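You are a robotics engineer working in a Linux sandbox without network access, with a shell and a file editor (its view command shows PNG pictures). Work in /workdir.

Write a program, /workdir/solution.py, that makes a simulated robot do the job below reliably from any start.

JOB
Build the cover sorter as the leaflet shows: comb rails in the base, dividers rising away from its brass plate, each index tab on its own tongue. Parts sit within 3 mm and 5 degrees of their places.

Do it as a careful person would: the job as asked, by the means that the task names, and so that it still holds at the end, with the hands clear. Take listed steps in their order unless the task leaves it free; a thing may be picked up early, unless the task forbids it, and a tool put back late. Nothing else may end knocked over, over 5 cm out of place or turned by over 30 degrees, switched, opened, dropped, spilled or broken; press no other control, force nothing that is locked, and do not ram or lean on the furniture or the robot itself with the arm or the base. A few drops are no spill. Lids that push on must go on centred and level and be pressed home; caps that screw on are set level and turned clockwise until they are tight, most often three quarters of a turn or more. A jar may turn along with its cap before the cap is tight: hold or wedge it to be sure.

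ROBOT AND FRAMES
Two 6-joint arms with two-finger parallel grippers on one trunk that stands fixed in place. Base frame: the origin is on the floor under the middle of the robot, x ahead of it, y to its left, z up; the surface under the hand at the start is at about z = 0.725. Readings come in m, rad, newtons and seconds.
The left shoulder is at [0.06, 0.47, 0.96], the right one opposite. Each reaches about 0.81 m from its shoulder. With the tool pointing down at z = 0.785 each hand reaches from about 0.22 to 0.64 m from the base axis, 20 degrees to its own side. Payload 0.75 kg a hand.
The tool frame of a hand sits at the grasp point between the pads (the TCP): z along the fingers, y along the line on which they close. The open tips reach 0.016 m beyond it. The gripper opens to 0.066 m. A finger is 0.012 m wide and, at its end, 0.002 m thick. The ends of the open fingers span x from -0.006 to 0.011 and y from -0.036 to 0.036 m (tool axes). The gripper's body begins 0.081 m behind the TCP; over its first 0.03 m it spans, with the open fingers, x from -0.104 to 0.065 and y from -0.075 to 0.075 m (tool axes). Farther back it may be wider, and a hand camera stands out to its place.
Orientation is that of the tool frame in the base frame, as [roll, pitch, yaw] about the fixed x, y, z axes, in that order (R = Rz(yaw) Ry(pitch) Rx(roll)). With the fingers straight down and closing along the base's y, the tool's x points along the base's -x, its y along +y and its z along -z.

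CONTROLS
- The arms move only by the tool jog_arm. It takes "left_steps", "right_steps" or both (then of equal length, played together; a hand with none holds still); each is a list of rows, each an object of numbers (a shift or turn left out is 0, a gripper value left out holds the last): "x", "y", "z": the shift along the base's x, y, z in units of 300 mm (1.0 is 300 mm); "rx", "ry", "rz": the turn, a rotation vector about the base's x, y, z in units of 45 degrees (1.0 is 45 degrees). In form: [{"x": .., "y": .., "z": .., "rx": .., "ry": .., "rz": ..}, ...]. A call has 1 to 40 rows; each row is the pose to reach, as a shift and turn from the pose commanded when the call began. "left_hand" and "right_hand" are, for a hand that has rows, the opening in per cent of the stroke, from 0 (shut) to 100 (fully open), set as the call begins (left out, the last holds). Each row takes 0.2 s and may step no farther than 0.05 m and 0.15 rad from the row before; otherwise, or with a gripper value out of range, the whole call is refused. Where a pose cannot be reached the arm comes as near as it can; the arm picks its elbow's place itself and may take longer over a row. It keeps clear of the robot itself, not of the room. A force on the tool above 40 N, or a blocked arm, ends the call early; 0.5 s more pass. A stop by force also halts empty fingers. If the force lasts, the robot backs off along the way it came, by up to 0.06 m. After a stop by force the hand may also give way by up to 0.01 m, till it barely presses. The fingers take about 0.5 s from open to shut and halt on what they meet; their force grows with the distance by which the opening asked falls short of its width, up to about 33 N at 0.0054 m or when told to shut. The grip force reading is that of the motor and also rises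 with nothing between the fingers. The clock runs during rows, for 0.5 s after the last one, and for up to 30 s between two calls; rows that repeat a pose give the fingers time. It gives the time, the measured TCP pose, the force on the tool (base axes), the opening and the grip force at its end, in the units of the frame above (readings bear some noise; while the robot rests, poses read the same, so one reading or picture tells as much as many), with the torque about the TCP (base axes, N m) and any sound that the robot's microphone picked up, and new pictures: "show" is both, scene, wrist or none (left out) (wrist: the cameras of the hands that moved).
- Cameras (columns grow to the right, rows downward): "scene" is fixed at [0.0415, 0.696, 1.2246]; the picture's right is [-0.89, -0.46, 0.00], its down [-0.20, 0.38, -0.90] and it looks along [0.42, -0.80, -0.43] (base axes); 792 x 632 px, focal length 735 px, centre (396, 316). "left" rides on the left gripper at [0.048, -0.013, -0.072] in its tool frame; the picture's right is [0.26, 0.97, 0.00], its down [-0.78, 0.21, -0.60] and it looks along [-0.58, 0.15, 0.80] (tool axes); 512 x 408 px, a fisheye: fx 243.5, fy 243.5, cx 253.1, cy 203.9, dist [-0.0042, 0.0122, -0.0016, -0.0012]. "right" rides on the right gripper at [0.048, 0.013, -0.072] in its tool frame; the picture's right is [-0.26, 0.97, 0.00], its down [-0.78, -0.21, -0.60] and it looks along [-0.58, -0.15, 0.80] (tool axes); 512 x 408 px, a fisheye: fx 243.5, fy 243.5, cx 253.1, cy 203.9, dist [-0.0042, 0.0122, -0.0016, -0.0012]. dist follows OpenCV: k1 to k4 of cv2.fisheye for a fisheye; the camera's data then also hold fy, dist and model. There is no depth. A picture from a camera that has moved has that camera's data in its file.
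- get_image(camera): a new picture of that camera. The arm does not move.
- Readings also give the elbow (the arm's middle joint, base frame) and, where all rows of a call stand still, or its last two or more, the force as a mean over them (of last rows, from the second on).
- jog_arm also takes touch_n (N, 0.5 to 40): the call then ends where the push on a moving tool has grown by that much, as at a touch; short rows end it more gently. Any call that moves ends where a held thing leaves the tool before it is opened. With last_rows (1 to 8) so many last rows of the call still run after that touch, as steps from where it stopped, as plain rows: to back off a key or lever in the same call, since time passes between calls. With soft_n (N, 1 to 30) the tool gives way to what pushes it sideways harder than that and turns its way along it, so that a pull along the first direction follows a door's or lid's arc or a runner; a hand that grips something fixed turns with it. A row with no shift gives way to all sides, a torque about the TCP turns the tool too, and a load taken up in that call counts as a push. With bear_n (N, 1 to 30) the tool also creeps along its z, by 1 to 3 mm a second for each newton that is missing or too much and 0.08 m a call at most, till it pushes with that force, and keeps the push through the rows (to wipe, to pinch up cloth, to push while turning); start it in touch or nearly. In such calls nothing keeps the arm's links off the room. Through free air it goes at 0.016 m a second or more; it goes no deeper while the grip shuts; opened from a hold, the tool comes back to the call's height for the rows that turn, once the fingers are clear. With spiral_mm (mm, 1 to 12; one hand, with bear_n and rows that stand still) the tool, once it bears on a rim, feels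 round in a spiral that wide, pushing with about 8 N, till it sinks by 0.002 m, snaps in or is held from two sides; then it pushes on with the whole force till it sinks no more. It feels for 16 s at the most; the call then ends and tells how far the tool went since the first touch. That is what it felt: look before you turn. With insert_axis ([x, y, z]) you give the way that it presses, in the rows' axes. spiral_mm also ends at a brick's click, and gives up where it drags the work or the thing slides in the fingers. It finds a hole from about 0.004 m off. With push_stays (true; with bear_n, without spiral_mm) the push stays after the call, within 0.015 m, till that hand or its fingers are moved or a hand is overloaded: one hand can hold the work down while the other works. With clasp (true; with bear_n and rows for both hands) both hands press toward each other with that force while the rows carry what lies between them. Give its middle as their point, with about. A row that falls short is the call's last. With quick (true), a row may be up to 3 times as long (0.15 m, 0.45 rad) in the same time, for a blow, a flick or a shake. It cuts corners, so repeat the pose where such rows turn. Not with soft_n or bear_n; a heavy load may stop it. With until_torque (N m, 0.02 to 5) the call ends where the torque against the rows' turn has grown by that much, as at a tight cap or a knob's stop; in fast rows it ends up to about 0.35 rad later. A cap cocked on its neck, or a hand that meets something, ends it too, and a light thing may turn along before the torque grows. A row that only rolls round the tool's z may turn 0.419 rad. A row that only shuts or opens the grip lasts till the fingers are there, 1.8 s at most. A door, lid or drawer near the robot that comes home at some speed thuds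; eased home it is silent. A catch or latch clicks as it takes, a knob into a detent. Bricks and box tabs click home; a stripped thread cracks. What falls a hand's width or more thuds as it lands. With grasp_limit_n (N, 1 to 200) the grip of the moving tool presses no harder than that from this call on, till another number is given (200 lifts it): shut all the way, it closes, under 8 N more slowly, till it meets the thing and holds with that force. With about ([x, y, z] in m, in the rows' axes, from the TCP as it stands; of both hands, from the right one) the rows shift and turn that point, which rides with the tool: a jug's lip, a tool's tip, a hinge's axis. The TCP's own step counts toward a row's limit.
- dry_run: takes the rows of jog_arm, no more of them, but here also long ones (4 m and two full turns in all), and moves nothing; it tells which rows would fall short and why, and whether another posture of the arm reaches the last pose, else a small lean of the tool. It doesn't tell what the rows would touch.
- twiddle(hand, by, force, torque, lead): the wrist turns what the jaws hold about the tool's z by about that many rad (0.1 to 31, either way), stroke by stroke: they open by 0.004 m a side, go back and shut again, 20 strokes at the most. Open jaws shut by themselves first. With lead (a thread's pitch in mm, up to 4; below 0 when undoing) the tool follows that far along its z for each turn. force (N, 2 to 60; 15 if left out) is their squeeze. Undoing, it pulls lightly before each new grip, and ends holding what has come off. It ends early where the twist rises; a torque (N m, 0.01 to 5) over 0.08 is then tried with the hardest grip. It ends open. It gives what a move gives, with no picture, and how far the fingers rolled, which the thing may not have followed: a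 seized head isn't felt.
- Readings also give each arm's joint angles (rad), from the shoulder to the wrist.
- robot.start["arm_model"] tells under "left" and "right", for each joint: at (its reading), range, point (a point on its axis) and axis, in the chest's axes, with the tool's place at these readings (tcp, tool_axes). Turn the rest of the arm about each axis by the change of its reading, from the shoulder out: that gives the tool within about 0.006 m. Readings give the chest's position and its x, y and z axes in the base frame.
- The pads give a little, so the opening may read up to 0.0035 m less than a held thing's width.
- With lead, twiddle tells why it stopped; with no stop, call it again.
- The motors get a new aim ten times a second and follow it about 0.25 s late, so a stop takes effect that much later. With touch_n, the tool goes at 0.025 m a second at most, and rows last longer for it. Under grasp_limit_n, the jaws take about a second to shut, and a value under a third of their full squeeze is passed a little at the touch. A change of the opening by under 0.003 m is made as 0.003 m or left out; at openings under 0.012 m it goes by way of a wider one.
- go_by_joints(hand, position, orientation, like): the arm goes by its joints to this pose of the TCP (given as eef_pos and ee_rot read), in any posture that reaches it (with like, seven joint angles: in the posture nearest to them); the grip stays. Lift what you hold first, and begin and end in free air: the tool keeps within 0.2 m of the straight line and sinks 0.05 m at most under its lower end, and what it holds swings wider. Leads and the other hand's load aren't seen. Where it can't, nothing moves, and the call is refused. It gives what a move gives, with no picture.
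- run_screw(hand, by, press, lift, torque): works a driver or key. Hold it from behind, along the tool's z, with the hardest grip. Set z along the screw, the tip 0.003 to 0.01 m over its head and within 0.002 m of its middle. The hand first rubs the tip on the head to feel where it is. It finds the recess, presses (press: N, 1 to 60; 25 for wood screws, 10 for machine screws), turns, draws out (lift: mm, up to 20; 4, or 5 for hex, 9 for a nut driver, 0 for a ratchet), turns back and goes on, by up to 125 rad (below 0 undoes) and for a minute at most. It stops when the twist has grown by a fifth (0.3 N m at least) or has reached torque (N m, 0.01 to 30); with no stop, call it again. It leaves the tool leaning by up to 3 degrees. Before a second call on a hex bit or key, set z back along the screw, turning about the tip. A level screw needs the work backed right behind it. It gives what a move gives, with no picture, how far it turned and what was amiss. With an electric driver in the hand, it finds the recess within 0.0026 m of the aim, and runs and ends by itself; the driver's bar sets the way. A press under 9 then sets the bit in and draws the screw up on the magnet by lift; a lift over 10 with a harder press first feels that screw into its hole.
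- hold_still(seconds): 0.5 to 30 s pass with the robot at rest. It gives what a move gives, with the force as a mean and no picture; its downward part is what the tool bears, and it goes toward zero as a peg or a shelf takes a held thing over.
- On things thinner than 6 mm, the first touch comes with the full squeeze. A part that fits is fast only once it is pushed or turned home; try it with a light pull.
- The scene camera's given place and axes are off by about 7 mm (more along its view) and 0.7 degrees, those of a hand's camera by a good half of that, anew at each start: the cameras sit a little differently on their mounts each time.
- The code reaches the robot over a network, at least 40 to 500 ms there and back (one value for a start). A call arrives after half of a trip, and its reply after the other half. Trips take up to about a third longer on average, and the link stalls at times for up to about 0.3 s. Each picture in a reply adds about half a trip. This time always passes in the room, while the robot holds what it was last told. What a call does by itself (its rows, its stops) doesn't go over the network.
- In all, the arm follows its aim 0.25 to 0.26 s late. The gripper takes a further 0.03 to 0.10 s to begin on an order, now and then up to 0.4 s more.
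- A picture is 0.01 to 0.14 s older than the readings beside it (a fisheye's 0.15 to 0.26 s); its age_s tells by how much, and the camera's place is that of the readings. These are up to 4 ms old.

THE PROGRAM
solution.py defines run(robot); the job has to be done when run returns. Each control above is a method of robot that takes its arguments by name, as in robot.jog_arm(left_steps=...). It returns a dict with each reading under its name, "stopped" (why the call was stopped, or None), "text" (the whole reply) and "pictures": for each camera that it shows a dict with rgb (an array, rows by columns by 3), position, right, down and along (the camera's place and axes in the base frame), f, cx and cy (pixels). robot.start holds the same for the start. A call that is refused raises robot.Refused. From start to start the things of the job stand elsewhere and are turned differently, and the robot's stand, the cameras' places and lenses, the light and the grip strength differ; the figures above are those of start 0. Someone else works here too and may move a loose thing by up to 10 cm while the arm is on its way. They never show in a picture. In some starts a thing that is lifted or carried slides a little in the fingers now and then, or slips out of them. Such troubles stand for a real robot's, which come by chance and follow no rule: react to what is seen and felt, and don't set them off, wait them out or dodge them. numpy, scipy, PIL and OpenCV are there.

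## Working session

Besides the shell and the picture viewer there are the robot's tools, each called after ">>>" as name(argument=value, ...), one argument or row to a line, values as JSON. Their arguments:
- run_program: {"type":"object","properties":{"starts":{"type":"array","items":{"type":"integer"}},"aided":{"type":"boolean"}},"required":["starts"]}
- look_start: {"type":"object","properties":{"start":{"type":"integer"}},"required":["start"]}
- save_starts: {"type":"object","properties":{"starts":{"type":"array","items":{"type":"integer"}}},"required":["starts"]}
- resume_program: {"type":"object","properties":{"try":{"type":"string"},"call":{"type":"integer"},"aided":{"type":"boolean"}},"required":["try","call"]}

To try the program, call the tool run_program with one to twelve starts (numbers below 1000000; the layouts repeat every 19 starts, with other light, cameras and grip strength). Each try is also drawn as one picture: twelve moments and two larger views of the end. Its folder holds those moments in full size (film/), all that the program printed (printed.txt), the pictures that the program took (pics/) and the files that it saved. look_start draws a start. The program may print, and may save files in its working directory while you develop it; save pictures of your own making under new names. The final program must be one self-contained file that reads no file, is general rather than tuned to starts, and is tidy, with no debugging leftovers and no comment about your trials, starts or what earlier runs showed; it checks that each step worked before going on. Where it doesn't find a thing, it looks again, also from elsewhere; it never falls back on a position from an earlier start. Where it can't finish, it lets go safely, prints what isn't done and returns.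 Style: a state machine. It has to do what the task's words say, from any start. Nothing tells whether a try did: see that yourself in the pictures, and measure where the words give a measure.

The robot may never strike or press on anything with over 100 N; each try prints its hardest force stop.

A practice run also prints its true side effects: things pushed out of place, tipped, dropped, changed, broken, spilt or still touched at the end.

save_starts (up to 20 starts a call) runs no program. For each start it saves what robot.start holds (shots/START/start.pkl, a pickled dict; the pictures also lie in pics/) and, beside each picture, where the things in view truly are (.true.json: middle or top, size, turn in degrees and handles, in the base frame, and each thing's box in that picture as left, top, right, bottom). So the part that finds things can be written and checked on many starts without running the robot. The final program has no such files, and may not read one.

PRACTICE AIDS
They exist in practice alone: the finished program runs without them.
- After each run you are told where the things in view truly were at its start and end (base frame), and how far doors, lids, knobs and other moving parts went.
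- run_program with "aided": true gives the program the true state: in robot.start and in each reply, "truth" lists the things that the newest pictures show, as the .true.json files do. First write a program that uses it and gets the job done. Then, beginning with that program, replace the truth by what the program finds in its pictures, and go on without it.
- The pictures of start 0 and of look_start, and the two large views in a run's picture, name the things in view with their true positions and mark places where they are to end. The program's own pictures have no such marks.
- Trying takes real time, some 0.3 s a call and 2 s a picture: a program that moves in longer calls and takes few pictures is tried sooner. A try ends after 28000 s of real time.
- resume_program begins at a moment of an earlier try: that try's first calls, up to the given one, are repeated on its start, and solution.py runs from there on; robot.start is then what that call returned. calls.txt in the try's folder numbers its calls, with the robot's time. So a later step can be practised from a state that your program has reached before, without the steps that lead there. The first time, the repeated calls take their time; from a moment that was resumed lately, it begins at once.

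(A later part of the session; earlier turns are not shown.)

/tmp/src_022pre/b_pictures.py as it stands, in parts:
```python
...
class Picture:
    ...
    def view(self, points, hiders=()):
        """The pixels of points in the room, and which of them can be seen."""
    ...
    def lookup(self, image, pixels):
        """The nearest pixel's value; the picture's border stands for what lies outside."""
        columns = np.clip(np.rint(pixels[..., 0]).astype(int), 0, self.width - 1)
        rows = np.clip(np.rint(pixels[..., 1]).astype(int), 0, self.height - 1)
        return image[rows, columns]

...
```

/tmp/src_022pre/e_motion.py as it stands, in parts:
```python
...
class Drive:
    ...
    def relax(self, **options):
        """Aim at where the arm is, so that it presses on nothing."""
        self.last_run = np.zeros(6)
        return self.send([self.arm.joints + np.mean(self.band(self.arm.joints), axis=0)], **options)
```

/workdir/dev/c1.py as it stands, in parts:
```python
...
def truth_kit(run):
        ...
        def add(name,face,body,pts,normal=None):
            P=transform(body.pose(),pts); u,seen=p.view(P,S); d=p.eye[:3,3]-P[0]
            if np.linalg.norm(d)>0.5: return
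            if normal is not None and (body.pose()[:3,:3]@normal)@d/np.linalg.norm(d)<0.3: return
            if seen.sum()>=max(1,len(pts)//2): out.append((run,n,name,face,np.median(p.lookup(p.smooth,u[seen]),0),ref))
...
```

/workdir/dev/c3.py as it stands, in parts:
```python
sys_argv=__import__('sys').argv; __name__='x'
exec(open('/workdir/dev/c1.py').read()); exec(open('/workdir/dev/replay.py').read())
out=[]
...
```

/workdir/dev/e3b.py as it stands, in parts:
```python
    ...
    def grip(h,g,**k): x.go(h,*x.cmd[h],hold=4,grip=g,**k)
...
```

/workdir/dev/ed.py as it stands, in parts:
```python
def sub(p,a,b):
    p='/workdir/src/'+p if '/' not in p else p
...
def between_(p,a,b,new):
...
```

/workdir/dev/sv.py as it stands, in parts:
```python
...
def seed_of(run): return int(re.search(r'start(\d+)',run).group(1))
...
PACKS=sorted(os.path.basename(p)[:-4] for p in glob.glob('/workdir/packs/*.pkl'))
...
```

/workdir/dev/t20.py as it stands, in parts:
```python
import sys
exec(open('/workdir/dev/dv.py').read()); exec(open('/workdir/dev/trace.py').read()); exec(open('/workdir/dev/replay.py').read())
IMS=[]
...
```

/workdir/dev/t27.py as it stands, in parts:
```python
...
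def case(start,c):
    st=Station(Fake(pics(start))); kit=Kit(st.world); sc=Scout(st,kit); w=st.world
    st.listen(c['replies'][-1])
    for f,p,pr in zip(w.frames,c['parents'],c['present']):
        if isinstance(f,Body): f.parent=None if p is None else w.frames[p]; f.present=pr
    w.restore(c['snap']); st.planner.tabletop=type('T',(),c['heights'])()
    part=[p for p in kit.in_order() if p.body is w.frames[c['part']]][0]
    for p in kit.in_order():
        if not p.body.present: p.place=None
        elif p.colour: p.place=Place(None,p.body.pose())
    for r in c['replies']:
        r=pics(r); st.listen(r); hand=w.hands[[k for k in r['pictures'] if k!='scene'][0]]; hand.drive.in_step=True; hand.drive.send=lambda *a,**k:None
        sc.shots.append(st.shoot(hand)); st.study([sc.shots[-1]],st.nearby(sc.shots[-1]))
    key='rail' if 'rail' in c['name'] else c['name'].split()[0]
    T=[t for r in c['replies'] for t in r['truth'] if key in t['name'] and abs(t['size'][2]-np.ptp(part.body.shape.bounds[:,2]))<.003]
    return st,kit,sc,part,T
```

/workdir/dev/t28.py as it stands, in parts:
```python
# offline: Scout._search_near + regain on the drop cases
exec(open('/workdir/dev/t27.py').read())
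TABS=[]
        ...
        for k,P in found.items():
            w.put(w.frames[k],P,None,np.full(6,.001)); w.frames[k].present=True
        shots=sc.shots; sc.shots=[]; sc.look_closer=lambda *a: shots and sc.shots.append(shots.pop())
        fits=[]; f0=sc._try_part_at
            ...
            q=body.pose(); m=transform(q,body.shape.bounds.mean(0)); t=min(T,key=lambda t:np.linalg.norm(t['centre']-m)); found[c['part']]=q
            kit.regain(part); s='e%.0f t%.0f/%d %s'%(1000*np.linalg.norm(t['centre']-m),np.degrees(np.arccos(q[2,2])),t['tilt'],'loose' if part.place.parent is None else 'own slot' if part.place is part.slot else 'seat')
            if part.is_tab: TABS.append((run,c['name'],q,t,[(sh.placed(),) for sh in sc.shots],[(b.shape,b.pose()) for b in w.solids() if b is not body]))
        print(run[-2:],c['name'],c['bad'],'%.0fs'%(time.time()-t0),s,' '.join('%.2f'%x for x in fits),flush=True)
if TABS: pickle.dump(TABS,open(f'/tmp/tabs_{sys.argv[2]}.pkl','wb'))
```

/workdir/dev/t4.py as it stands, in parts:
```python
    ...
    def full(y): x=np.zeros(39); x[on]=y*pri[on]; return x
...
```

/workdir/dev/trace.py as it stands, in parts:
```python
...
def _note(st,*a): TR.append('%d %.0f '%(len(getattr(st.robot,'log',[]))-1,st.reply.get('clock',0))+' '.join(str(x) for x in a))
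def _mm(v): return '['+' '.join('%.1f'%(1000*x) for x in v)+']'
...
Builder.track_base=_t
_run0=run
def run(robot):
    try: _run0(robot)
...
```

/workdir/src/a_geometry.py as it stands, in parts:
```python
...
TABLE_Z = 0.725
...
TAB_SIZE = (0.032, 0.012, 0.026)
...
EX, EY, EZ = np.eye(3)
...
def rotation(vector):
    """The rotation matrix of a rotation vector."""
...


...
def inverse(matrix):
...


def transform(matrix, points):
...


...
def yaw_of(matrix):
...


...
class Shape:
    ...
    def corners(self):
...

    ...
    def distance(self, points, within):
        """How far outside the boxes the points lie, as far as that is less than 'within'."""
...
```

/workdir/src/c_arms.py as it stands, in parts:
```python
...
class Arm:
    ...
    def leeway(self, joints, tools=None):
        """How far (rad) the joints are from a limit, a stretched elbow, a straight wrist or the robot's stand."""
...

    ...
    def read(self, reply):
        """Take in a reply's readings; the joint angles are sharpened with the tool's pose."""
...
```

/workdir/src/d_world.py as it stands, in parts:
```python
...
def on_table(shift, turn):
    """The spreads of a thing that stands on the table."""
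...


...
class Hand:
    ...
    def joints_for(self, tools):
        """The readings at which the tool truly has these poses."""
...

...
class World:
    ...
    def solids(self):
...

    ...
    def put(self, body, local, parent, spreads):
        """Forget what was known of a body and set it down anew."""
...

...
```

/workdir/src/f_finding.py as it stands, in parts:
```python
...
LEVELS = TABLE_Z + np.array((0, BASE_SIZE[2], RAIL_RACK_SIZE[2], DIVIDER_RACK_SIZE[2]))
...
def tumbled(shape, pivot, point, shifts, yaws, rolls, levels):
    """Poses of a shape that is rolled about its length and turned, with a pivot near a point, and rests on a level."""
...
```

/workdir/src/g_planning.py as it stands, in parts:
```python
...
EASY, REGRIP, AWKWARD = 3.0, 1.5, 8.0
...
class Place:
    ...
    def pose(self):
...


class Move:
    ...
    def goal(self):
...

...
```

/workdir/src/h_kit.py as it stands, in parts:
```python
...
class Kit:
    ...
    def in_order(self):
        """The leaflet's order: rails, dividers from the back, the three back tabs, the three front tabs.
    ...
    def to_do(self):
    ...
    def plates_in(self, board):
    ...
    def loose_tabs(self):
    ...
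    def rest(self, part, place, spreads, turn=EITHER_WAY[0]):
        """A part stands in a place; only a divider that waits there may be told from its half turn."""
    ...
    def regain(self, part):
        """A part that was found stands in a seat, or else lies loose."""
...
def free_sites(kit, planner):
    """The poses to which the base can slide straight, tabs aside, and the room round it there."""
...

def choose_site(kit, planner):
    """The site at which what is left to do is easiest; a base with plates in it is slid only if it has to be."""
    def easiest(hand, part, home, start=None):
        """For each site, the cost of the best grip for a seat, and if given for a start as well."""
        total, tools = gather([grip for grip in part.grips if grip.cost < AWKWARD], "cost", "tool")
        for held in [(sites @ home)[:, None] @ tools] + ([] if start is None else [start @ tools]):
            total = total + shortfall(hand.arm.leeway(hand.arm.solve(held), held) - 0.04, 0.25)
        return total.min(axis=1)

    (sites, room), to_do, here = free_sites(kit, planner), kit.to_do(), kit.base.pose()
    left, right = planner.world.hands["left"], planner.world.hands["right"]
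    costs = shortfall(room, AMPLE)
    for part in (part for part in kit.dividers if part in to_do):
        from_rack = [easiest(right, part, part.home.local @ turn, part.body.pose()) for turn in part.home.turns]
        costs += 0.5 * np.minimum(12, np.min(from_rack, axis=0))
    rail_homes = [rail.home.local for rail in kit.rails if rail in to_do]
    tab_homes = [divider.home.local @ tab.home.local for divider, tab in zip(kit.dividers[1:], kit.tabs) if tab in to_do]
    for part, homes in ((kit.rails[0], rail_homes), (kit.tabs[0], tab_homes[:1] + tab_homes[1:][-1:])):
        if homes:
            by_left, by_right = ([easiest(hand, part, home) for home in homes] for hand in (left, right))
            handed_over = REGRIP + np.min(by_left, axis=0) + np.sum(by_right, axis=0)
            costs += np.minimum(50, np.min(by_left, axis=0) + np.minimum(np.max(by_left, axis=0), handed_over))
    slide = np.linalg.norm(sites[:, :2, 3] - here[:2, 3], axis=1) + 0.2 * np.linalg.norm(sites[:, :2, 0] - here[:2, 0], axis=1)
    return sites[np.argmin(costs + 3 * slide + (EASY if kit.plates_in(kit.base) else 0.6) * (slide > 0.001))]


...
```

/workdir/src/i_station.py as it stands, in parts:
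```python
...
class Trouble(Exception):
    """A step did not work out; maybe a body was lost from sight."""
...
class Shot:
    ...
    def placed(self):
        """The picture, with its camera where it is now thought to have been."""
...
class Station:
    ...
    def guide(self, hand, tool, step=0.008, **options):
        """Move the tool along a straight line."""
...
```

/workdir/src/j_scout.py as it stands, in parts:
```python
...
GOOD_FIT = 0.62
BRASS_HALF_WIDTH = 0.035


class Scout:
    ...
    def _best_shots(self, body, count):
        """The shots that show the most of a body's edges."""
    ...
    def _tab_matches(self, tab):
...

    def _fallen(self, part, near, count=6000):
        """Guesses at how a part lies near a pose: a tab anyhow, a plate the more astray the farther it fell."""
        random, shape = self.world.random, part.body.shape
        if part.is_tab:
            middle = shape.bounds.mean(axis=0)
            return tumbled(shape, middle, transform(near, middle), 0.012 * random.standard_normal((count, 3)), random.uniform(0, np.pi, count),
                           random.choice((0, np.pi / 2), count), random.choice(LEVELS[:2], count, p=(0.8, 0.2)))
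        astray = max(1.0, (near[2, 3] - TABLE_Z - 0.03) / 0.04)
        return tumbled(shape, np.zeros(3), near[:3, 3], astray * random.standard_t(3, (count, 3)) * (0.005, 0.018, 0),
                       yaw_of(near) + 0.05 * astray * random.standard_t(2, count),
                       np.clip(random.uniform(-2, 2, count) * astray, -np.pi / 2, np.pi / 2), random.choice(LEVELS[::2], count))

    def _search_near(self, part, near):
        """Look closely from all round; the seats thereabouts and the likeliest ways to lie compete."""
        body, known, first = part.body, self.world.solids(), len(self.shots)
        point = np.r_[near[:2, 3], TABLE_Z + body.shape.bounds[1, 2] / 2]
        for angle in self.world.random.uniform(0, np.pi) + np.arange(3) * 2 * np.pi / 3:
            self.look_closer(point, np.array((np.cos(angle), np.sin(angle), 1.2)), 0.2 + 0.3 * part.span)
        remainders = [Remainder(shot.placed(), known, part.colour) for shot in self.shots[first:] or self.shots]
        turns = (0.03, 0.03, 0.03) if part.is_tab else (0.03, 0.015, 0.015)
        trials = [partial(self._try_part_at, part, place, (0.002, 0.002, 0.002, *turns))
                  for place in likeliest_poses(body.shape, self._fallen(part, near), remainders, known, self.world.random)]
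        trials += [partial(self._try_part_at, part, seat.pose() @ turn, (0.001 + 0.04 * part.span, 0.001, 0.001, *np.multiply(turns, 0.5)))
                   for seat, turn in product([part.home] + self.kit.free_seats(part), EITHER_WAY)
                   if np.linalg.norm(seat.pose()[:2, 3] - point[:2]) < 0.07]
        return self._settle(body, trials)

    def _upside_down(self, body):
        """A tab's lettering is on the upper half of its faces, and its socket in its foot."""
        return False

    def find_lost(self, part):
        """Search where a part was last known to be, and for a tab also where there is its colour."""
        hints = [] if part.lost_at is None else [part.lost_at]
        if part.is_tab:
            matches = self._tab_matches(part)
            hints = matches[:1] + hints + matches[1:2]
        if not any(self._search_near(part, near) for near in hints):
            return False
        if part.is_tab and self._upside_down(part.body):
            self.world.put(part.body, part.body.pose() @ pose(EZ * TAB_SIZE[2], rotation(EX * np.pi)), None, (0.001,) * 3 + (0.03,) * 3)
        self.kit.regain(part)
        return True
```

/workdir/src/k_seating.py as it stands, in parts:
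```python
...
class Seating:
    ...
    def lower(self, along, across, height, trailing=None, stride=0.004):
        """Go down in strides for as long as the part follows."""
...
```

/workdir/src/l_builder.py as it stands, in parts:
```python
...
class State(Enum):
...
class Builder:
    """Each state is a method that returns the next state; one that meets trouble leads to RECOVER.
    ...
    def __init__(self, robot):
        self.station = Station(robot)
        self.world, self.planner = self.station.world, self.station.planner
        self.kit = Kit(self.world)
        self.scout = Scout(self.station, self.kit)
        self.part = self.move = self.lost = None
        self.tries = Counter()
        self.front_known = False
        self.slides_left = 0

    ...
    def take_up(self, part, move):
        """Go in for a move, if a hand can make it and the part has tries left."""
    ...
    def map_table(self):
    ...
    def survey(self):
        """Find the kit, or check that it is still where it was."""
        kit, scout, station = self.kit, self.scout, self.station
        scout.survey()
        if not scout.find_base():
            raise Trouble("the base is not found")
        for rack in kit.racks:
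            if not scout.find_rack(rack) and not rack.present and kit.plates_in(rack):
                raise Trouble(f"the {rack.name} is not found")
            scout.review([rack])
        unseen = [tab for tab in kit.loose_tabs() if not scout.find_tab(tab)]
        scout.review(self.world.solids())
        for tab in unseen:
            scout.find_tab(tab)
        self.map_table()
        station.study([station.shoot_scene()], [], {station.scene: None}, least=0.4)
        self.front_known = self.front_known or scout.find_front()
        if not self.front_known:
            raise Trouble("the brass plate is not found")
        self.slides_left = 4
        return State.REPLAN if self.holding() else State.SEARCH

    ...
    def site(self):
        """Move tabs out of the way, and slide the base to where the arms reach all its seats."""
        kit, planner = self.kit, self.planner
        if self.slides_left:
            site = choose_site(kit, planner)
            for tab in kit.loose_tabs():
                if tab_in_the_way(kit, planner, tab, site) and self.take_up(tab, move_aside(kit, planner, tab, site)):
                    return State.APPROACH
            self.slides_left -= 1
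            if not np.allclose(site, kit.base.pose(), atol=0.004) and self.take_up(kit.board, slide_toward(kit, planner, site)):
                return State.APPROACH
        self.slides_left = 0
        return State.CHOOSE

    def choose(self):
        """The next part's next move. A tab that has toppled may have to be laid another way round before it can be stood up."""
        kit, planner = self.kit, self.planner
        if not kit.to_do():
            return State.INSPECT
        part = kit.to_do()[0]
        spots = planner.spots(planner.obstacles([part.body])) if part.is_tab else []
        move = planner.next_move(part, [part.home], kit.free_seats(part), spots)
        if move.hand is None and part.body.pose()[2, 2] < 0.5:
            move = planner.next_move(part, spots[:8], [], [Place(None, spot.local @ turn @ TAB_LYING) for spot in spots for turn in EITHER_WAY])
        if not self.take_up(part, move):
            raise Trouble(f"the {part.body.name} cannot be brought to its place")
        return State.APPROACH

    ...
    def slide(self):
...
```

View /tmp/v.png

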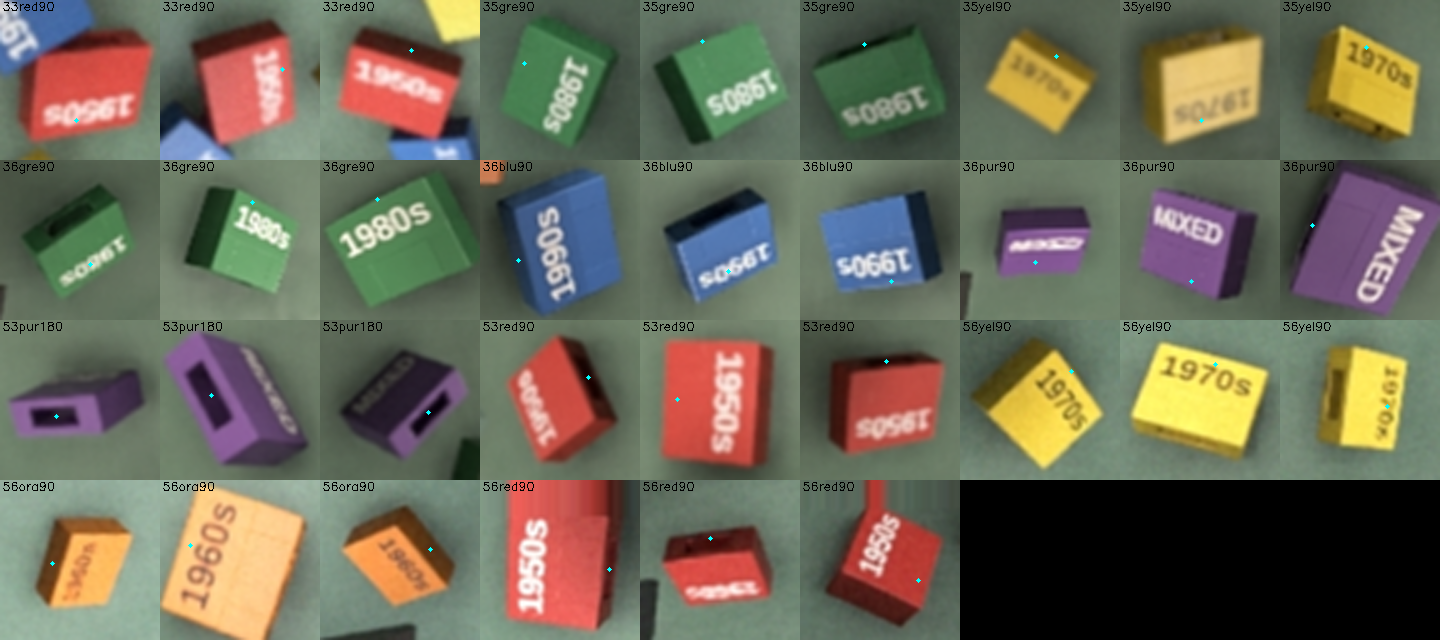

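```bash
cd /workdir && cat > /tmp/ed6.py <<'EOF'
exec(open('/workdir/dev/ed.py').read())
between_('j_scout.py','    def _fallen(','    def _search_near(','''    def _fallen(self, part, near, count=6000):
        """Guesses at how a part lies: a tab anyhow, where its colour is; a plate the more astray the farther it fell."""
        random, shape = self.world.random, part.body.shape
        if part.is_tab:
            points = random.choice([place[:3, 3] for place in [near] + self._tab_matches(part)], count)
            return tumbled(shape, shape.bounds.mean(axis=0), points, 0.012 * random.standard_normal((count, 3)),
                           random.uniform(0, np.pi, count), random.choice((0, np.pi / 2), count), random.choice(LEVELS[:2], count))
        astray = max(1.0, (near[2, 3] - TABLE_Z - 0.03) / 0.04)
        return tumbled(shape, np.zeros(3), near[:3, 3], astray * random.standard_t(3, (count, 3)) * (0.005, 0.018, 0),
                       yaw_of(near) + 0.05 * astray * random.standard_t(2, count),
                       np.clip(random.uniform(-2, 2, count) * astray, -np.pi / 2, np.pi / 2), random.choice(LEVELS[::2], count))

''')
between_('j_scout.py','    def _upside_down(','    def find_lost(','''    def _marks(self, body, place):
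        """How uneven a tab looks where, at this pose, it would have its lettering and its socket."""
        total = 0.0
        for shot, (y, z, normal) in product(self._best_shots(body, 3), TAB_MARKS):
            picture, line = shot.placed(), transform(place, [(x, y, z) for x in np.linspace(-0.012, 0.012, 25)])
            pixels, seen = picture.view(line, self.world.solids())
            to_eye = picture.eye[:3, 3] - line[12]
            facing = place[:3, :3] @ normal @ to_eye / np.linalg.norm(to_eye)
            unevenness = np.log(picture.lookup(picture.features[..., 0], pixels) + 20).std()
            total += seen.all() * max(0.0, facing - 0.2) * (min(unevenness, 0.15) - 0.04)
        return total

''')
sub('j_scout.py','''        if part.is_tab and self._upside_down(part.body):
            self.world.put(part.body, part.body.pose() @ pose(EZ * TAB_SIZE[2], rotation(EX * np.pi)), None, (0.001,) * 3 + (0.03,) * 3)
''','''        if part.is_tab:
            flipped = part.body.pose() @ pose(EZ * TAB_SIZE[2], rotation(EX * np.pi))
            self.world.put(part.body, max(part.body.pose(), flipped, key=partial(self._marks, part.body)), None, np.repeat((0.001, 0.03), 3))
''')
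sub('j_scout.py','BRASS_HALF_WIDTH = 0.035\n','BRASS_HALF_WIDTH = 0.035\nTAB_MARKS = ((TAB_SIZE[1] / 2, 0.019, EY), (-TAB_SIZE[1] / 2, 0.019, -EY), (0, 0, -EZ))\n')
sub('/workdir/dev/t27.py','elif p.colour:','elif p.is_tab:')
sub('/workdir/dev/t28.py',"            kit.regain(part); s=","            mk='%.2f/%.2f '%tuple(sc._marks(body,x) for x in(q,q@pose(EZ*.026,rotation(EX*np.pi)))) if part.is_tab else ''\n            kit.regain(part); s=mk+")
sub('/workdir/dev/t28.py',"w.frames[k].present=True\n","w.frames[k].present=True; kit.regain([p for p in kit.in_order() if p.body is w.frames[k]][0])\n")
EOF
python /tmp/ed6.py; export OMP_NUM_THREADS=1; (python dev/t28.py all 021_start33 021_start35 021_start36 > /tmp/a.txt 2>&1 &  python dev/t28.py all 021_start53 021_start56 > /tmp/b.txt 2>&1; wait); cat /tmp/a.txt /tmp/b.txt | grep -v "own slot"
```

```text
33 orange tab 0 5s 0.03/-0.02 e4 t1/0 loose 0.93 0.92 0.91
33 yellow tab 0 5s 0.03/-0.05 e4 t0/0 loose 0.89 0.89 0.88
33 green tab 0 5s 0.03/-0.04 e4 t1/0 loose 0.88 0.89 0.90
33 purple tab 1 5s -0.04/0.06 e4 t90/90 loose 0.89 0.88 0.89
33 blue tab 1 5s 0.00/0.02 e3 t90/90 loose 0.90 0.92 0.90
33 red tab 1 5s 0.05/-0.04 e3 t89/90 loose 0.90 0.90 0.90
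33 comb rail 1 5s e4 t109/109 loose 0.87 0.87 0.87 0.23 0.23
33 divider 2 1 5s e5 t110/110 loose 0.91 0.90 0.90 0.34 0.35
33 divider 5 1 5s e5 t27/27 loose 0.87 0.93 0.74 0.40 0.31
35 red tab 0 5s 0.05/-0.04 e9 t1/0 loose 0.89 0.90 0.84
35 blue tab 0 5s 0.06/-0.04 e12 t1/0 loose 0.92 0.93 0.93
35 orange tab 0 5s 0.03/-0.01 e10 t0/0 loose 0.93 0.93 0.90
35 purple tab 1 4s 0.07/-0.06 e5 t1/0 loose 0.88 0.89 0.89
35 green tab 1 4s -0.03/0.16 e9 t91/90 loose 0.89 0.86 0.87
35 yellow tab 1 4s -0.03/0.10 e7 t90/90 loose 0.88 0.88 0.89
35 divider 7 0 5s e10 t24/25 loose 0.83 0.82 0.80 0.33 0.37
35 divider 2 1 5s e8 t0/0 loose 0.73 0.75 0.73 0.53 0.48
35 divider 5 1 5s e9 t58/58 loose 0.94 0.94 0.94 0.30 0.30
36 orange tab 0 5s 0.04/-0.06 e2 t0/0 loose 0.94 0.95 0.94
36 red tab 0 5s 0.04/-0.06 e2 t1/0 loose 0.88 0.89 0.89
36 yellow tab 0 5s 0.07/-0.07 e3 t0/0 loose 0.91 0.89 0.90
36 green tab 1 5s 0.21/-0.02 e3 t89/90 loose 0.90 0.91 0.91
36 blue tab 1 5s 0.22/-0.04 e2 t90/90 loose 0.94 0.95 0.95
36 purple tab 1 5s -0.06/0.15 e2 t90/90 loose 0.90 0.90 0.89
36 comb rail 1 5s e2 t90/90 loose 0.90 0.90 0.90 0.25 0.26
36 divider 2 1 5s e1 t40/40 loose 0.85 0.85 0.85 0.25 0.26
36 divider 5 1 5s e1 t29/29 loose 0.86 0.86 0.86 0.30 0.29
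53 blue tab 0 5s 0.06/-0.04 e2 t0/0 loose 0.92 0.91 0.91
53 yellow tab 0 5s 0.04/-0.05 e4 t0/0 loose 0.94 0.93 0.93
53 green tab 0 5s 0.03/-0.06 e3 t1/0 loose 0.93 0.92 0.93
53 purple tab 1 5s -0.01/0.20 e3 t0/180 loose 0.91 0.91 0.92
53 orange tab 1 5s not found 0.00 0.00 0.00
53 red tab 1 5s -0.02/0.14 e3 t90/90 loose 0.93 0.93 0.93
53 comb rail 1 5s e4 t110/116 loose 0.81 0.80 0.81 0.22 0.22
53 divider 7 0 5s e5 t31/25 loose 0.71 0.73 0.71 0.27 0.23
53 divider 6 0 5s e19 t10/0 loose 0.64 0.71 0.69 0.64 0.61
53 divider 2 1 5s not found 0.41 0.38 0.41 0.24 0.26
53 divider 5 1 5s e3 t46/46 loose 0.95 0.94 0.94 0.35 0.37
56 purple tab 0 5s 0.05/0.02 e9 t0/0 loose 0.77 0.78 0.77
56 blue tab 0 5s 0.04/-0.05 e10 t0/0 loose 0.92 0.92 0.93
56 yellow tab 1 5s 0.20/-0.03 e10 t88/90 loose 0.96 0.96 0.96
56 orange tab 1 5s 0.07/-0.05 e10 t90/90 loose 0.88 0.89 0.91
56 red tab 1 4s 0.15/-0.01 e10 t89/90 loose 0.86 0.76 0.52
56 comb rail 0 4s e8 t90/90 loose 0.87 0.87 0.87 0.29 0.26
56 comb rail 1 4s e11 t110/111 loose 0.91 0.91 0.92 0.41 0.41 0.30 0.30
56 divider 2 1 5s e3 t0/0 loose 0.84 0.84 0.84 0.44 0.49
56 divider 5 1 5s e4 t28/28 loose 0.90 0.89 0.89 0.34 0.32
```

```bash
cd /workdir && cat > dev/t29.py <<'EOF'
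# offline: siting and a dry plan of the whole job on packs (truth-seeded); optional shift of the base by a "person" after N parts
import sys
_argv=sys.argv; __name__='x'
exec(open('/workdir/dev/c1.py').read())
def dry(run,after=None,seed=0,log=None):
    st,kit,sc=truth_kit(run); w=st.world; b=Builder.__new__(Builder)
    b.station,b.world,b.planner,b.kit,b.scout=st,w,st.planner,kit,sc; b.part=b.move=b.lost=None; b.tries=Counter(); b.slides_left=4; b.map_table()
    if kit.base.pose()[0,1]<0: pass
    out=[]; state=State.SITE; rnd=np.random.default_rng(seed); t0=time.time()
    while state is not State.INSPECT:
        if after is not None and 15-len(kit.to_do())==after and b.slides_left==0:
            after=None; sites,room=free_sites(kit,st.planner); d=np.linalg.norm(sites[:,:2,3]-kit.base.pose()[:2,3],axis=1)
            ok=np.flatnonzero((d>.05)&(d<.1)&np.array([all(kit.base.shape.distance(transform(inverse(s),t.body.corners()),.02).min()>.005 for t in kit.loose_tabs()) for s in sites]))
            if len(ok):
                s=sites[rnd.choice(ok)]; out.append('PERSON%s'%np.round(100*(s-kit.base.pose())[:2,3])); w.put(kit.base,s,None,on_table(.001,.005)); b.slides_left=4; state=State.SITE
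        try: state=getattr(b,state.name.lower())()
        except Trouble as e: out.append('STUCK '+str(e)); break
        if state is State.APPROACH:
            m,p=b.move,b.part; nm=p.body.name.replace('divider ','d').replace(' tab','').replace('comb ','')
            if p is kit.board:
                out.append('SLIDE%s%s%.1f%s'%(np.round(100*(m.goal()-kit.base.pose())[:2,3]),m.hand.name[0],m.cost,'' if m.grip.width>.01 else 'P')); w.put(kit.base,m.goal(),None,on_table(.001,.005))
            else:
                if m.place is not p.home or m.cost>3: out.append('%s%s%s%.0f'%(nm,'' if m.place is p.home else '*',m.hand.name[0].upper(),m.cost))
                kit.rest(p,m.place,np.full(6,.001),m.turn)
            state=State.SITE
    return '%s %.0fs '%(run,time.time()-t0)+' '.join(out)
if len(_argv)>2:
    seen=set(); runs=[r for r in PACKS[::-1] if seed_of(r)%19 not in seen and not seen.add(seed_of(r)%19)]
    for run in runs[int(_argv[1])::2]: print(dry(run,None if _argv[2]=='-' else int(_argv[2])),flush=True)
EOF
sed -n 1,12p dev/c1.py | head -3; grep -n "def tpose" -A6 dev/*.py | head -12; export OMP_NUM_THREADS=1; (python dev/t29.py 0 - > /tmp/a.txt 2>&1 &  python dev/t29.py 1 - > /tmp/b.txt 2>&1; wait); cat /tmp/a.txt /tmp/b.txt
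```

```text
exec(open('/workdir/dev/sv.py').read())
def truth_kit(run):
    st,kit,sc=unpack(run); seed=seed_of(run); T=all_things(seed); T1=true_things(seed); w=st.world
dev/dv.py:37:def tpose(t): return upright(t['centre'][0],t['centre'][1],t['foot_top_z'][0],np.radians(t['yaw']))
dev/dv.py-38-def truth_world(start,seed,racks=True):
dev/dv.py-39-    arms={h:Arm(h,start) for h in('left','right')}; w=World(arms); T=true_things(seed); B={}
dev/dv.py-40-    for h,H in w.hands.items():
dev/dv.py-41-        H.camera=w.add(h+'cam',None,inverse(arms[h].forward(arms[h].joints))@Picture(start['pictures'][h]).given_pose,H,MOUNT_SPREAD)
dev/dv.py-42-        f=w.add('fingers',finger_shape(H.arm.opening),np.eye(4),H,[2e-4]*3+[1e-3]*3); f.present=False; w.fr=w.observe(Picture(start['pictures'][h]),H.camera,[f])
dev/dv.py-43-    B['base']=w.add('base',base_shape(),tpose([t for t in T if 'base' in t['name']][0]),None,on_table(.0005,.006))
019_start93 16s red*L0 orange*L1 SLIDE[-12.   5.]r0.5
019_start75 17s purple*L0 SLIDE[-4.  5.]l0.1 purple*L2 yellowL4
019_start71 19s rail*L2 blue*L2 purple*L2
019_start54 16s yellow*R2 yellow*L0
019_start26 14s green*L0 SLIDE[-12.   5.]l0.2
014_start29 11s SLIDE[-3.  1.]r0.0
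014_start22 15s SLIDE[-8. -1.]l0.0 d6*R2 d2R6
014_start19 14s purple*L1 SLIDE[-4.  7.]l0.3
013_start11 11s SLIDE[-10.   1.]r0.0
019_start85 15s yellow*L0 SLIDE[-10.   5.]l0.0
019_start72 26s SLIDE[-8. -1.]l0.5 rail*L2 green*L2 blue*L2 purple*L2
019_start59 15s blue*L0 SLIDE[-8.  2.]l0.0
019_start44 18s rail*L2 blue*L2 purple*L2
014_start31 17s purple*L0 SLIDE[-4.  7.]l0.0
014_start24 14s red*L0 SLIDE[-12.   4.]l0.2 purple*L3
014_start20 10s rail*L2
013_start4 26s SLIDE[-6. -5.]l0.2 rail*L2 green*L2 blue*L3 purple*L2
008_start13 15s purple*L0 SLIDE[-9.  6.]l0.3
```

```bash
cd /workdir && export OMP_NUM_THREADS=1; for n in 1 5; do (python dev/t29.py 0 $n > /tmp/a.txt 2>&1 &  python dev/t29.py 1 $n > /tmp/b.txt 2>&1; wait); cat /tmp/a.txt /tmp/b.txt | sed 's/^\([0-9]*_start[0-9]* [0-9]*s\).*PERSON/\1 PERSON/'; echo; done
```

```text
019_start93 21s PERSON[8. 0.] SLIDE[-8. -1.]l0.2
019_start75 25s PERSON[ 8. -1.] green*L4 blue*L2 purple*L2 yellowL4
019_start71 27s PERSON[8. 2.] green*L2 blue*L2 purple*L2
019_start54 21s PERSON[9. 0.] SLIDE[-10.   2.]r2.0P
019_start26 17s PERSON[8. 0.] SLIDE[-6. -1.]l0.0
014_start29 20s PERSON[8. 1.] red*L3 STUCK the yellow tab cannot be brought to its place
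014_start22 25s PERSON[9. 1.] SLIDE[-9. -2.]l0.0 d6*R2 d2R4
014_start19 24s PERSON[ 8. -4.] blue*L3 purple*L2
013_start11 17s PERSON[ 9. -1.] SLIDE[-9.  1.]l1.8P
019_start85 26s PERSON[8. 1.] blue*L0 d6*R3 purpleL3
019_start72 30s PERSON[9. 0.] green*L2 blue*L3 purple*L3 yellowL8
019_start59 20s PERSON[ 9. -4.] SLIDE[-10.   4.]l0.0
019_start44 21s PERSON[ 8. -4.] green*L2 blue*L2 purple*L2
014_start31 26s PERSON[ 8. -4.] d7*R2 d6*R3 purple*L4
014_start24 25s PERSON[ 9. -4.] purple*L1 blue*L3 purple*L3
014_start20 20s PERSON[6. 4.] SLIDE[-9. -2.]l0.0 blue*L2
013_start4 27s PERSON[ 9. -2.] green*L3 blue*L3 purple*L3 STUCK the yellow tab cannot be brought to its place
008_start13 28s PERSON[ 8. -1.] blue*L2 purple*L2 redL4

019_start93 16s PERSON[8. 0.]
019_start75 22s PERSON[ 8. -1.] green*L4 blue*L3 purple*L2 yellowL5
019_start71 25s PERSON[8. 2.] green*L2 blue*L2 purple*L2
019_start54 21s PERSON[9. 0.] blue*L4
019_start26 17s PERSON[8. 0.]
014_start29 19s PERSON[8. 1.] STUCK the yellow tab cannot be brought to its place
014_start22 22s PERSON[9. 1.] SLIDE[-9. -1.]l4.4P d2R6
014_start19 23s PERSON[ 8. -4.] blue*L3 purple*L2
013_start11 17s PERSON[ 9. -1.] SLIDE[-9.  1.]l1.8P
019_start85 18s PERSON[8. 0.] blue*L2
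019_start72 26s PERSON[9. 0.] green*L2 blue*L2 purple*L3 STUCK the yellow tab cannot be brought to its place
019_start59 18s PERSON[ 9. -4.] purple*L3
019_start44 23s PERSON[ 8. -4.] green*L2 blue*L2 purple*L2
014_start31 23s PERSON[ 8. -4.] purple*L4
014_start24 21s PERSON[ 9. -4.] blue*L3 purple*L4
014_start20 10s PERSON[6. 4.]
013_start4 25s PERSON[ 9. -4.] green*L2 blue*L3 purple*L3 STUCK the yellow tab cannot be brought to its place
008_start13 28s PERSON[ 8. -1.] blue*L2 purple*L2 redL4
```

```bash
cd /workdir && cat > /tmp/ed7.py <<'EOF'
exec(open('/workdir/dev/ed.py').read())
sub('h_kit.py','(EASY if kit.plates_in(kit.base) else 0.6) * (slide > 0.001)','reluctance * (slide > 0.001)')
sub('h_kit.py','def choose_site(kit, planner):','def choose_site(kit, planner, reluctance):')
sub('h_kit.py','is easiest; a base with plates in it is slid only if it has to be."""','is easiest, if that outweighs the reluctance to slide."""')
sub('l_builder.py','''        self.slides_left = 4
        return State.REPLAN''','''        if self.stuck or not np.allclose(before, kit.base.pose(), atol=0.015):
            self.slides_left = 4
        return State.REPLAN''')
sub('l_builder.py','''        scout.survey()
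''','''        before = kit.base.pose()
        scout.survey()
''')
sub('l_builder.py','''        self.front_known = False
        self.slides_left = 0''','''        self.front_known = self.stuck = False
        self.slides_left = 4''')
sub('l_builder.py','site = choose_site(kit, planner)','site = choose_site(kit, planner, 0.0 if self.stuck else 1.2 if kit.plates_in(kit.base) else 0.6)')
sub('l_builder.py','''            self.slides_left -= 1
''','''            self.slides_left, self.stuck = self.slides_left - 1, False
''')
sub('l_builder.py','''        if not self.take_up(part, move):
''','''        if not self.take_up(part, move):
            self.stuck = True
''')
sub('/workdir/dev/t29.py',"except Trouble as e: out.append('STUCK '+str(e)); break","except Trouble as e:\n            out.append('STUCK '+b.part.body.name); b.slides_left=4; state=State.SITE; b.tries[b.part]+=1\n            if b.tries[b.part]>2: break")
sub('/workdir/dev/t29.py',"b.slides_left=4; b.map","b.slides_left=4; b.stuck=False; b.map")
EOF
python /tmp/ed7.py;  export OMP_NUM_THREADS=1; for n in 5; do (python dev/t29.py 0 $n > /tmp/a.txt 2>&1 &  python dev/t29.py 1 $n > /tmp/b.txt 2>&1; wait); cat /tmp/a.txt /tmp/b.txt | sed 's/^\([0-9]*_start[0-9]* [0-9]*s\).*PERSON/\1 PERSON/'; echo; done
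```

```text
019_start93 15s PERSON[8. 0.]
019_start75 22s PERSON[ 8. -1.] green*L4 blue*L3 purple*L2 yellowL5
019_start71 27s PERSON[8. 2.] green*L2 blue*L2 purple*L2
019_start54 23s PERSON[9. 0.] SLIDE[-10.   2.]l2.9P
019_start26 16s PERSON[8. 0.]
014_start29 22s PERSON[8. 1.] STUCK yellow tab SLIDE[-16.  -2.]r3.7P
014_start22 27s PERSON[9. 1.] SLIDE[-9. -1.]l4.4P d2R6
014_start19 26s PERSON[ 8. -4.] blue*L3 purple*L2
013_start11 18s PERSON[ 9. -1.] SLIDE[-9.  1.]l1.8P
019_start85 17s PERSON[8. 0.] blue*L2
019_start72 28s PERSON[9. 0.] SLIDE[-8.  0.]r1.8P green*L2 blue*L2 purple*L2
019_start59 20s PERSON[ 9. -4.] SLIDE[-9.  4.]l1.9P
019_start44 24s PERSON[ 8. -4.] green*L2 blue*L2 purple*L2
014_start31 23s PERSON[ 8. -4.] SLIDE[-8.  4.]r1.8P
014_start24 24s PERSON[ 9. -4.] SLIDE[-9.  2.]r1.8P purple*L3
014_start20 13s PERSON[6. 4.]
013_start4 33s PERSON[ 9. -4.] SLIDE[-6.  4.]r1.8P green*L2 blue*L3 purple*L2
008_start13 30s PERSON[ 8. -1.] blue*L2 purple*L2 redL4
```

```bash
cd /workdir && cat > /tmp/ed8.py <<'EOF'
exec(open('/workdir/dev/ed.py').read())
sub('l_builder.py','''        if self.stuck or not np.allclose(before, kit.base.pose(), atol=0.015):
            self.slides_left = 4
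''','')
sub('l_builder.py','''            raise Trouble("the base is not found")
''','''            raise Trouble("the base is not found")
        if self.stuck or not np.allclose(before, kit.base.pose(), atol=0.015):
            self.slides_left = 4
''')
EOF
python /tmp/ed8.py; cat > dev/e12.py <<'EOF'


# forced drops within the real job: DROP(builder, rng) gives the victims
_lift0=Builder.lift
def _lift(s):
    st,hand,body=s.station,s.move.hand,s.part.body
    if not hasattr(s,'_victims'):
        s._rnd=np.random.default_rng(int(1e5*abs(s.kit.base.pose()[0,3]))); s._victims=DROP(s,s._rnd)
    if s.part not in s._victims or s.move.place.parent is None: return _lift0(s)
    s._victims.remove(s.part); s.part.place=None
    h=s._rnd.uniform(.028,.05) if s._rnd.random()<.7 else s._rnd.uniform(.06,.1)
    st.guide(hand,pose(EZ*h)@hand.pose(),.005); sg=s._rnd.choice((-1,1))
    off=pose((0,0,.026))@pose((0,0,0),rotation(EX*sg*.3))@pose((0,0,-.026)) if s.part.is_tab else pose((0,sg*.005,0))
    if hand.arm.leeway(hand.joints_for(body.pose()@off@inverse(body.local)))>0: st.guide(hand,body.pose()@off@inverse(body.local),.005)
    hand.drive.relax(opening=s.move.grip.width+.006,hold=3); print('dropped',body.name,round(h*1000))
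    st.guide(hand,pose(EZ*.03)@hand.pose()); hand.drive.relax(opening=0,hold=3)
    st.guide(hand,hand.pose()); return State.CARRY
Builder.lift=_lift
EOF
cat > dev/e12a.py <<'EOF'

DROP=lambda s,r:[s.kit.tabs[k] for k in r.permutation(6)[:3]]
EOF
python - <<'EOF'
exec(open('/workdir/dev/ed.py').read())
sub('/workdir/dev/trace.py',"_run0=run\n","""_sn=Scout._search_near
def _sn2(s,part,near):
    fits=[]; f0=s._try_part_at
    def f(p,place,sp): fits.append(f0(p,place,sp)); return fits[-1]
    s._try_part_at=f
    try: ok=_sn(s,part,near)
    finally: del s._try_part_at
    _note(s.station,'   search',part.body.name,_mm(near[:3,3]),ok,np.round(fits,2),_mm(part.body.pose()[:3,3]),'up',np.round(part.body.pose()[:3,2],2)); return ok
Scout._search_near=_sn2
_run0=run
""")
EOF
./build.sh dev/e12a.py dev/e12.py dev/trace.py
```

```text
(no output)
```

>>> run_program(
  starts=[44,14,15,16],
  aided=true,
)

```text
start 44: the program ran to its end; ended at 3273 s after 1286 calls; force stops 0; side effects: none; picture: runs/022_start44/film.png
truly, at the start (base frame, m): sorter base middle [0.402, -0.04, 0.735], turned -90.0 degrees; comb rail middle [0.386, 0.158, 0.759], turned -4.0 degrees; comb rail middle [0.383, 0.114, 0.759], turned -4.0 degrees; plywood divider middle [0.338, -0.287, 0.763], turned -104.0 degrees; plywood divider middle [0.301, -0.278, 0.773], turned -104.0 degrees; red index tab middle [0.34, 0.346, 0.738], turned 136.0 degrees; plywood divider middle [0.411, -0.306, 0.779], turned -104.0 degrees; orange index tab middle [0.483, 0.282, 0.738], turned 177.0 degrees; plywood divider middle [0.485, -0.325, 0.784], turned -104.0 degrees; yellow index tab middle [0.539, 0.288, 0.738], turned 4.0 degrees; plywood divider middle [0.374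, -0.297, 0.79], turned -104.0 degrees; green index tab middle [0.313, 0.243, 0.738], turned 121.0 degrees; plywood divider middle [0.522, -0.334, 0.795], turned -104.0 degrees; blue index tab middle [0.523, 0.193, 0.738], turned -76.0 degrees; plywood divider middle [0.448, -0.315, 0.801], turned -104.0 degrees; purple index tab middle [0.5, 0.346, 0.738], turned -84.0 degrees
truly, at the end (base frame, m): sorter base middle [0.374, -0.034, 0.735], turned -93.0 degrees; comb rail middle [0.379, 0.054, 0.761], turned 177.0 degrees; comb rail middle [0.37, -0.122, 0.761], turned 177.0 degrees; plywood divider middle [0.291, -0.03, 0.773], turned 87.0 degrees; plywood divider middle [0.318, -0.031, 0.783], turned -93.0 degrees; red index tab middle [0.322, 0.039, 0.825], turned 87.0 degrees; plywood divider middle [0.346, -0.032, 0.789], turned -93.0 degrees; orange index tab middle [0.479, 0.147, 0.731], turned 171.0 degrees; plywood divider middle [0.374, -0.034, 0.794], turned -93.0 degrees; yellow index tab middle [0.539, 0.288, 0.738], turned 4.0 degrees; plywood divider middle [0.402, -0.035, 0.8], turned -93.0 degrees; green index tab middle [0.402, -0.049, 0.858], turned -93.0 degrees; plywood divider middle [0.43, -0.037, 0.805], turned -93.0 degrees; blue index tab middle [0.428, -0.078, 0.869], turned 87.0 degrees; plywood divider middle [0.458, -0.038, 0.811], turned -93.0 degrees; purple index tab middle [0.455, -0.108, 0.88], turned -93.0 degrees
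dropped purple tab 30
lift: the purple tab has slipped out of the fingers
dropped red tab 34
lift: the red tab has slipped out of the fingers
dropped orange tab 48
lift: the orange tab has slipped out of the fingers
search: the orange tab is not found
choose: the orange tab cannot be brought to its place
choose: the orange tab cannot be brought to its place
choose: the orange tab cannot be brought to its place
choose: the orange tab cannot be brought to its place
choose: the orange tab cannot be brought to its place
choose: the orange tab cannot be brought to its place
choose: the orange tab cannot be brought to its place
choose: the orange tab cannot be brought to its place
choose: the orange tab cannot be brought to its place
choose: the orange tab cannot be brought to its place
choose: the orange tab cannot be brought to its place
not done: the orange tab is not in its place
not done: the yellow tab is not in its place
wall 5997 cpu 481 MB 464

start 14: the program ran to its end; ended at 2027 s after 854 calls; force stops 0; side effects: none; picture: runs/022_start14/film.png
truly, at the start (base frame, m): sorter base middle [0.381, -0.093, 0.735], turned -86.0 degrees; comb rail middle [0.39, 0.122, 0.759], turned -7.0 degrees; comb rail middle [0.385, 0.078, 0.759], turned -7.0 degrees; plywood divider middle [0.319, -0.349, 0.763], turned -92.0 degrees; plywood divider middle [0.281, -0.348, 0.773], turned -92.0 degrees; red index tab middle [0.327, 0.22, 0.738], turned -94.0 degrees; plywood divider middle [0.395, -0.351, 0.779], turned -92.0 degrees; orange index tab middle [0.578, 0.282, 0.738], turned 115.0 degrees; plywood divider middle [0.471, -0.353, 0.784], turned -92.0 degrees; yellow index tab middle [0.363, 0.231, 0.738], turned 104.0 degrees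; plywood divider middle [0.357, -0.35, 0.79], turned -92.0 degrees; green index tab middle [0.482, 0.308, 0.738], turned -166.0 degrees; plywood divider middle [0.509, -0.354, 0.795], turned -92.0 degrees; blue index tab middle [0.468, 0.183, 0.738], turned 94.0 degrees; plywood divider middle [0.433, -0.352, 0.801], turned -92.0 degrees; purple index tab middle [0.4, 0.317, 0.738], turned 116.0 degrees
truly, at the end (base frame, m): sorter base middle [0.383, -0.094, 0.735], turned -86.0 degrees; comb rail middle [0.39, -0.181, 0.761], turned 4.0 degrees; comb rail middle [0.376, -0.006, 0.761], turned 4.0 degrees; plywood divider middle [0.3, -0.1, 0.773], turned -86.0 degrees; plywood divider middle [0.327, -0.098, 0.783], turned -86.0 degrees; red index tab middle [0.322, -0.029, 0.825], turned -86.0 degrees; plywood divider middle [0.355, -0.095, 0.789], turned -86.0 degrees; orange index tab middle [0.352, -0.054, 0.836], turned 95.0 degrees; plywood divider middle [0.383, -0.094, 0.794], turned -86.0 degrees; yellow index tab middle [0.383, -0.08, 0.847], turned -86.0 degrees; plywood divider middle [0.411, -0.092, 0.8], turned -86.0 degrees; green index tab middle [0.412, -0.106, 0.858], turned 94.0 degrees; plywood divider middle [0.439, -0.089, 0.805], turned -86.0 degrees; blue index tab middle [0.442, -0.131, 0.869], turned 94.0 degrees; plywood divider middle [0.467, -0.087, 0.811], turned -86.0 degrees; purple index tab middle [0.472, -0.156, 0.88], turned 94.0 degrees
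dropped green tab 41
lift: the green tab has slipped out of the fingers
dropped purple tab 33
lift: the purple tab has slipped out of the fingers
dropped red tab 47
lift: the red tab has slipped out of the fingers
release: the red tab does not sit right
wall 3733 cpu 232 MB 399

start 15: the program ran to its end; ended at 1841 s after 936 calls; force stops 0; side effects: none; picture: runs/022_start15/film.png
truly, at the start (base frame, m): sorter base middle [0.494, -0.064, 0.735], turned -88.0 degrees; comb rail middle [0.414, 0.148, 0.759], turned -9.0 degrees; comb rail middle [0.407, 0.104, 0.759], turned -9.0 degrees; plywood divider middle [0.344, -0.313, 0.763], turned -98.0 degrees; plywood divider middle [0.307, -0.307, 0.773], turned -98.0 degrees; red index tab middle [0.481, 0.385, 0.738], turned 67.0 degrees; plywood divider middle [0.42, -0.324, 0.779], turned -98.0 degrees; orange index tab middle [0.301, 0.231, 0.738], turned 128.0 degrees; plywood divider middle [0.495, -0.334, 0.784], turned -98.0 degrees; yellow index tab middle [0.469, 0.232, 0.738], turned -7.0 degrees; plywood divider middle [0.382, -0.318, 0.79], turned -98.0 degrees; green index tab middle [0.48, 0.295, 0.738], turned -38.0 degrees; plywood divider middle [0.532, -0.34, 0.795], turned -98.0 degrees; blue index tab middle [0.402, 0.253, 0.738], turned 162.0 degrees; plywood divider middle [0.457, -0.329, 0.801], turned -98.0 degrees; purple index tab middle [0.572, 0.325, 0.738], turned -81.0 degrees
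truly, at the end (base frame, m): sorter base middle [0.423, -0.087, 0.735], turned -87.0 degrees; comb rail middle [0.417, 0.001, 0.761], turned 4.0 degrees; comb rail middle [0.428, -0.174, 0.761], turned 4.0 degrees; plywood divider middle [0.339, -0.092, 0.773], turned -87.0 degrees; plywood divider middle [0.366, -0.09, 0.783], turned -87.0 degrees; red index tab middle [0.362, -0.02, 0.825], turned -86.0 degrees; plywood divider middle [0.395, -0.088, 0.789], turned -87.0 degrees; orange index tab middle [0.392, -0.046, 0.836], turned 93.0 degrees; plywood divider middle [0.422, -0.087, 0.795], turned -87.0 degrees; yellow index tab middle [0.42, -0.073, 0.847], turned -87.0 degrees; plywood divider middle [0.451, -0.085, 0.8], turned -87.0 degrees; green index tab middle [0.452, -0.099, 0.858], turned -86.0 degrees; plywood divider middle [0.478, -0.083, 0.805], turned -87.0 degrees; blue index tab middle [0.481, -0.124, 0.869], turned -86.0 degrees; plywood divider middle [0.506, -0.081, 0.811], turned -87.0 degrees; purple index tab middle [0.51, -0.151, 0.88], turned -86.0 degrees
dropped blue tab 33
lift: the blue tab has slipped out of the fingers
dropped orange tab 99
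lift: the orange tab has slipped out of the fingers
dropped yellow tab 45
lift: the yellow tab has slipped out of the fingers
wall 3565 cpu 250 MB 400

start 16: the program ran to its end; ended at 2050 s after 816 calls; force stops 0; side effects: none; picture: runs/022_start16/film.png
truly, at the start (base frame, m): sorter base middle [0.374, -0.041, 0.735], turned -174.0 degrees; comb rail middle [0.41, 0.234, 0.759], turned 25.0 degrees; comb rail middle [0.429, 0.195, 0.759], turned 25.0 degrees; plywood divider middle [0.394, -0.29, 0.763], turned -108.0 degrees; plywood divider middle [0.358, -0.278, 0.773], turned -108.0 degrees; red index tab middle [0.438, 0.333, 0.738], turned 49.0 degrees; plywood divider middle [0.466, -0.313, 0.779], turned -108.0 degrees; orange index tab middle [0.378, 0.409, 0.738], turned 65.0 degrees; plywood divider middle [0.539, -0.336, 0.784], turned -108.0 degrees; yellow index tab middle [0.536, -0.087, 0.738], turned 30.0 degrees; plywood divider middle [0.43, -0.301, 0.79], turned -108.0 degrees; green index tab middle [0.61, 0.24, 0.738], turned -126.0 degrees; plywood divider middle [0.575, -0.348, 0.795], turned -108.0 degrees; blue index tab middle [0.641, 0.429, 0.738], turned -160.0 degrees; plywood divider middle [0.503, -0.325, 0.801], turned -108.0 degrees; purple index tab middle [0.309, 0.136, 0.738], turned -86.0 degrees
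truly, at the end (base frame, m): sorter base middle [0.364, 0.019, 0.735], turned 176.0 degrees; comb rail middle [0.451, 0.013, 0.761], turned 86.0 degrees; comb rail middle [0.276, 0.025, 0.761], turned -94.0 degrees; plywood divider middle [0.37, 0.103, 0.773], turned 176.0 degrees; plywood divider middle [0.368, 0.075, 0.784], turned 176.0 degrees; red index tab middle [0.438, 0.069, 0.825], turned 176.0 degrees; plywood divider middle [0.366, 0.047, 0.789], turned 176.0 degrees; orange index tab middle [0.408, 0.044, 0.836], turned 175.0 degrees; plywood divider middle [0.363, 0.019, 0.794], turned 176.0 degrees; yellow index tab middle [0.378, 0.018, 0.847], turned 176.0 degrees; plywood divider middle [0.362, -0.009, 0.8], turned 176.0 degrees; green index tab middle [0.348, -0.008, 0.858], turned -5.0 degrees; plywood divider middle [0.36, -0.037, 0.805], turned 176.0 degrees; blue index tab middle [0.318, -0.034, 0.869], turned 176.0 degrees; plywood divider middle [0.358, -0.065, 0.811], turned 176.0 degrees; purple index tab middle [0.288, -0.06, 0.88], turned -5.0 degrees
dropped green tab 65
lift: the green tab has slipped out of the fingers
choose: the green tab cannot be brought to its place
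dropped red tab 44
lift: the red tab has slipped out of the fingers
choose: the red tab cannot be brought to its place
dropped orange tab 34
lift: the orange tab has slipped out of the fingers
wall 3634 cpu 249 MB 400
```

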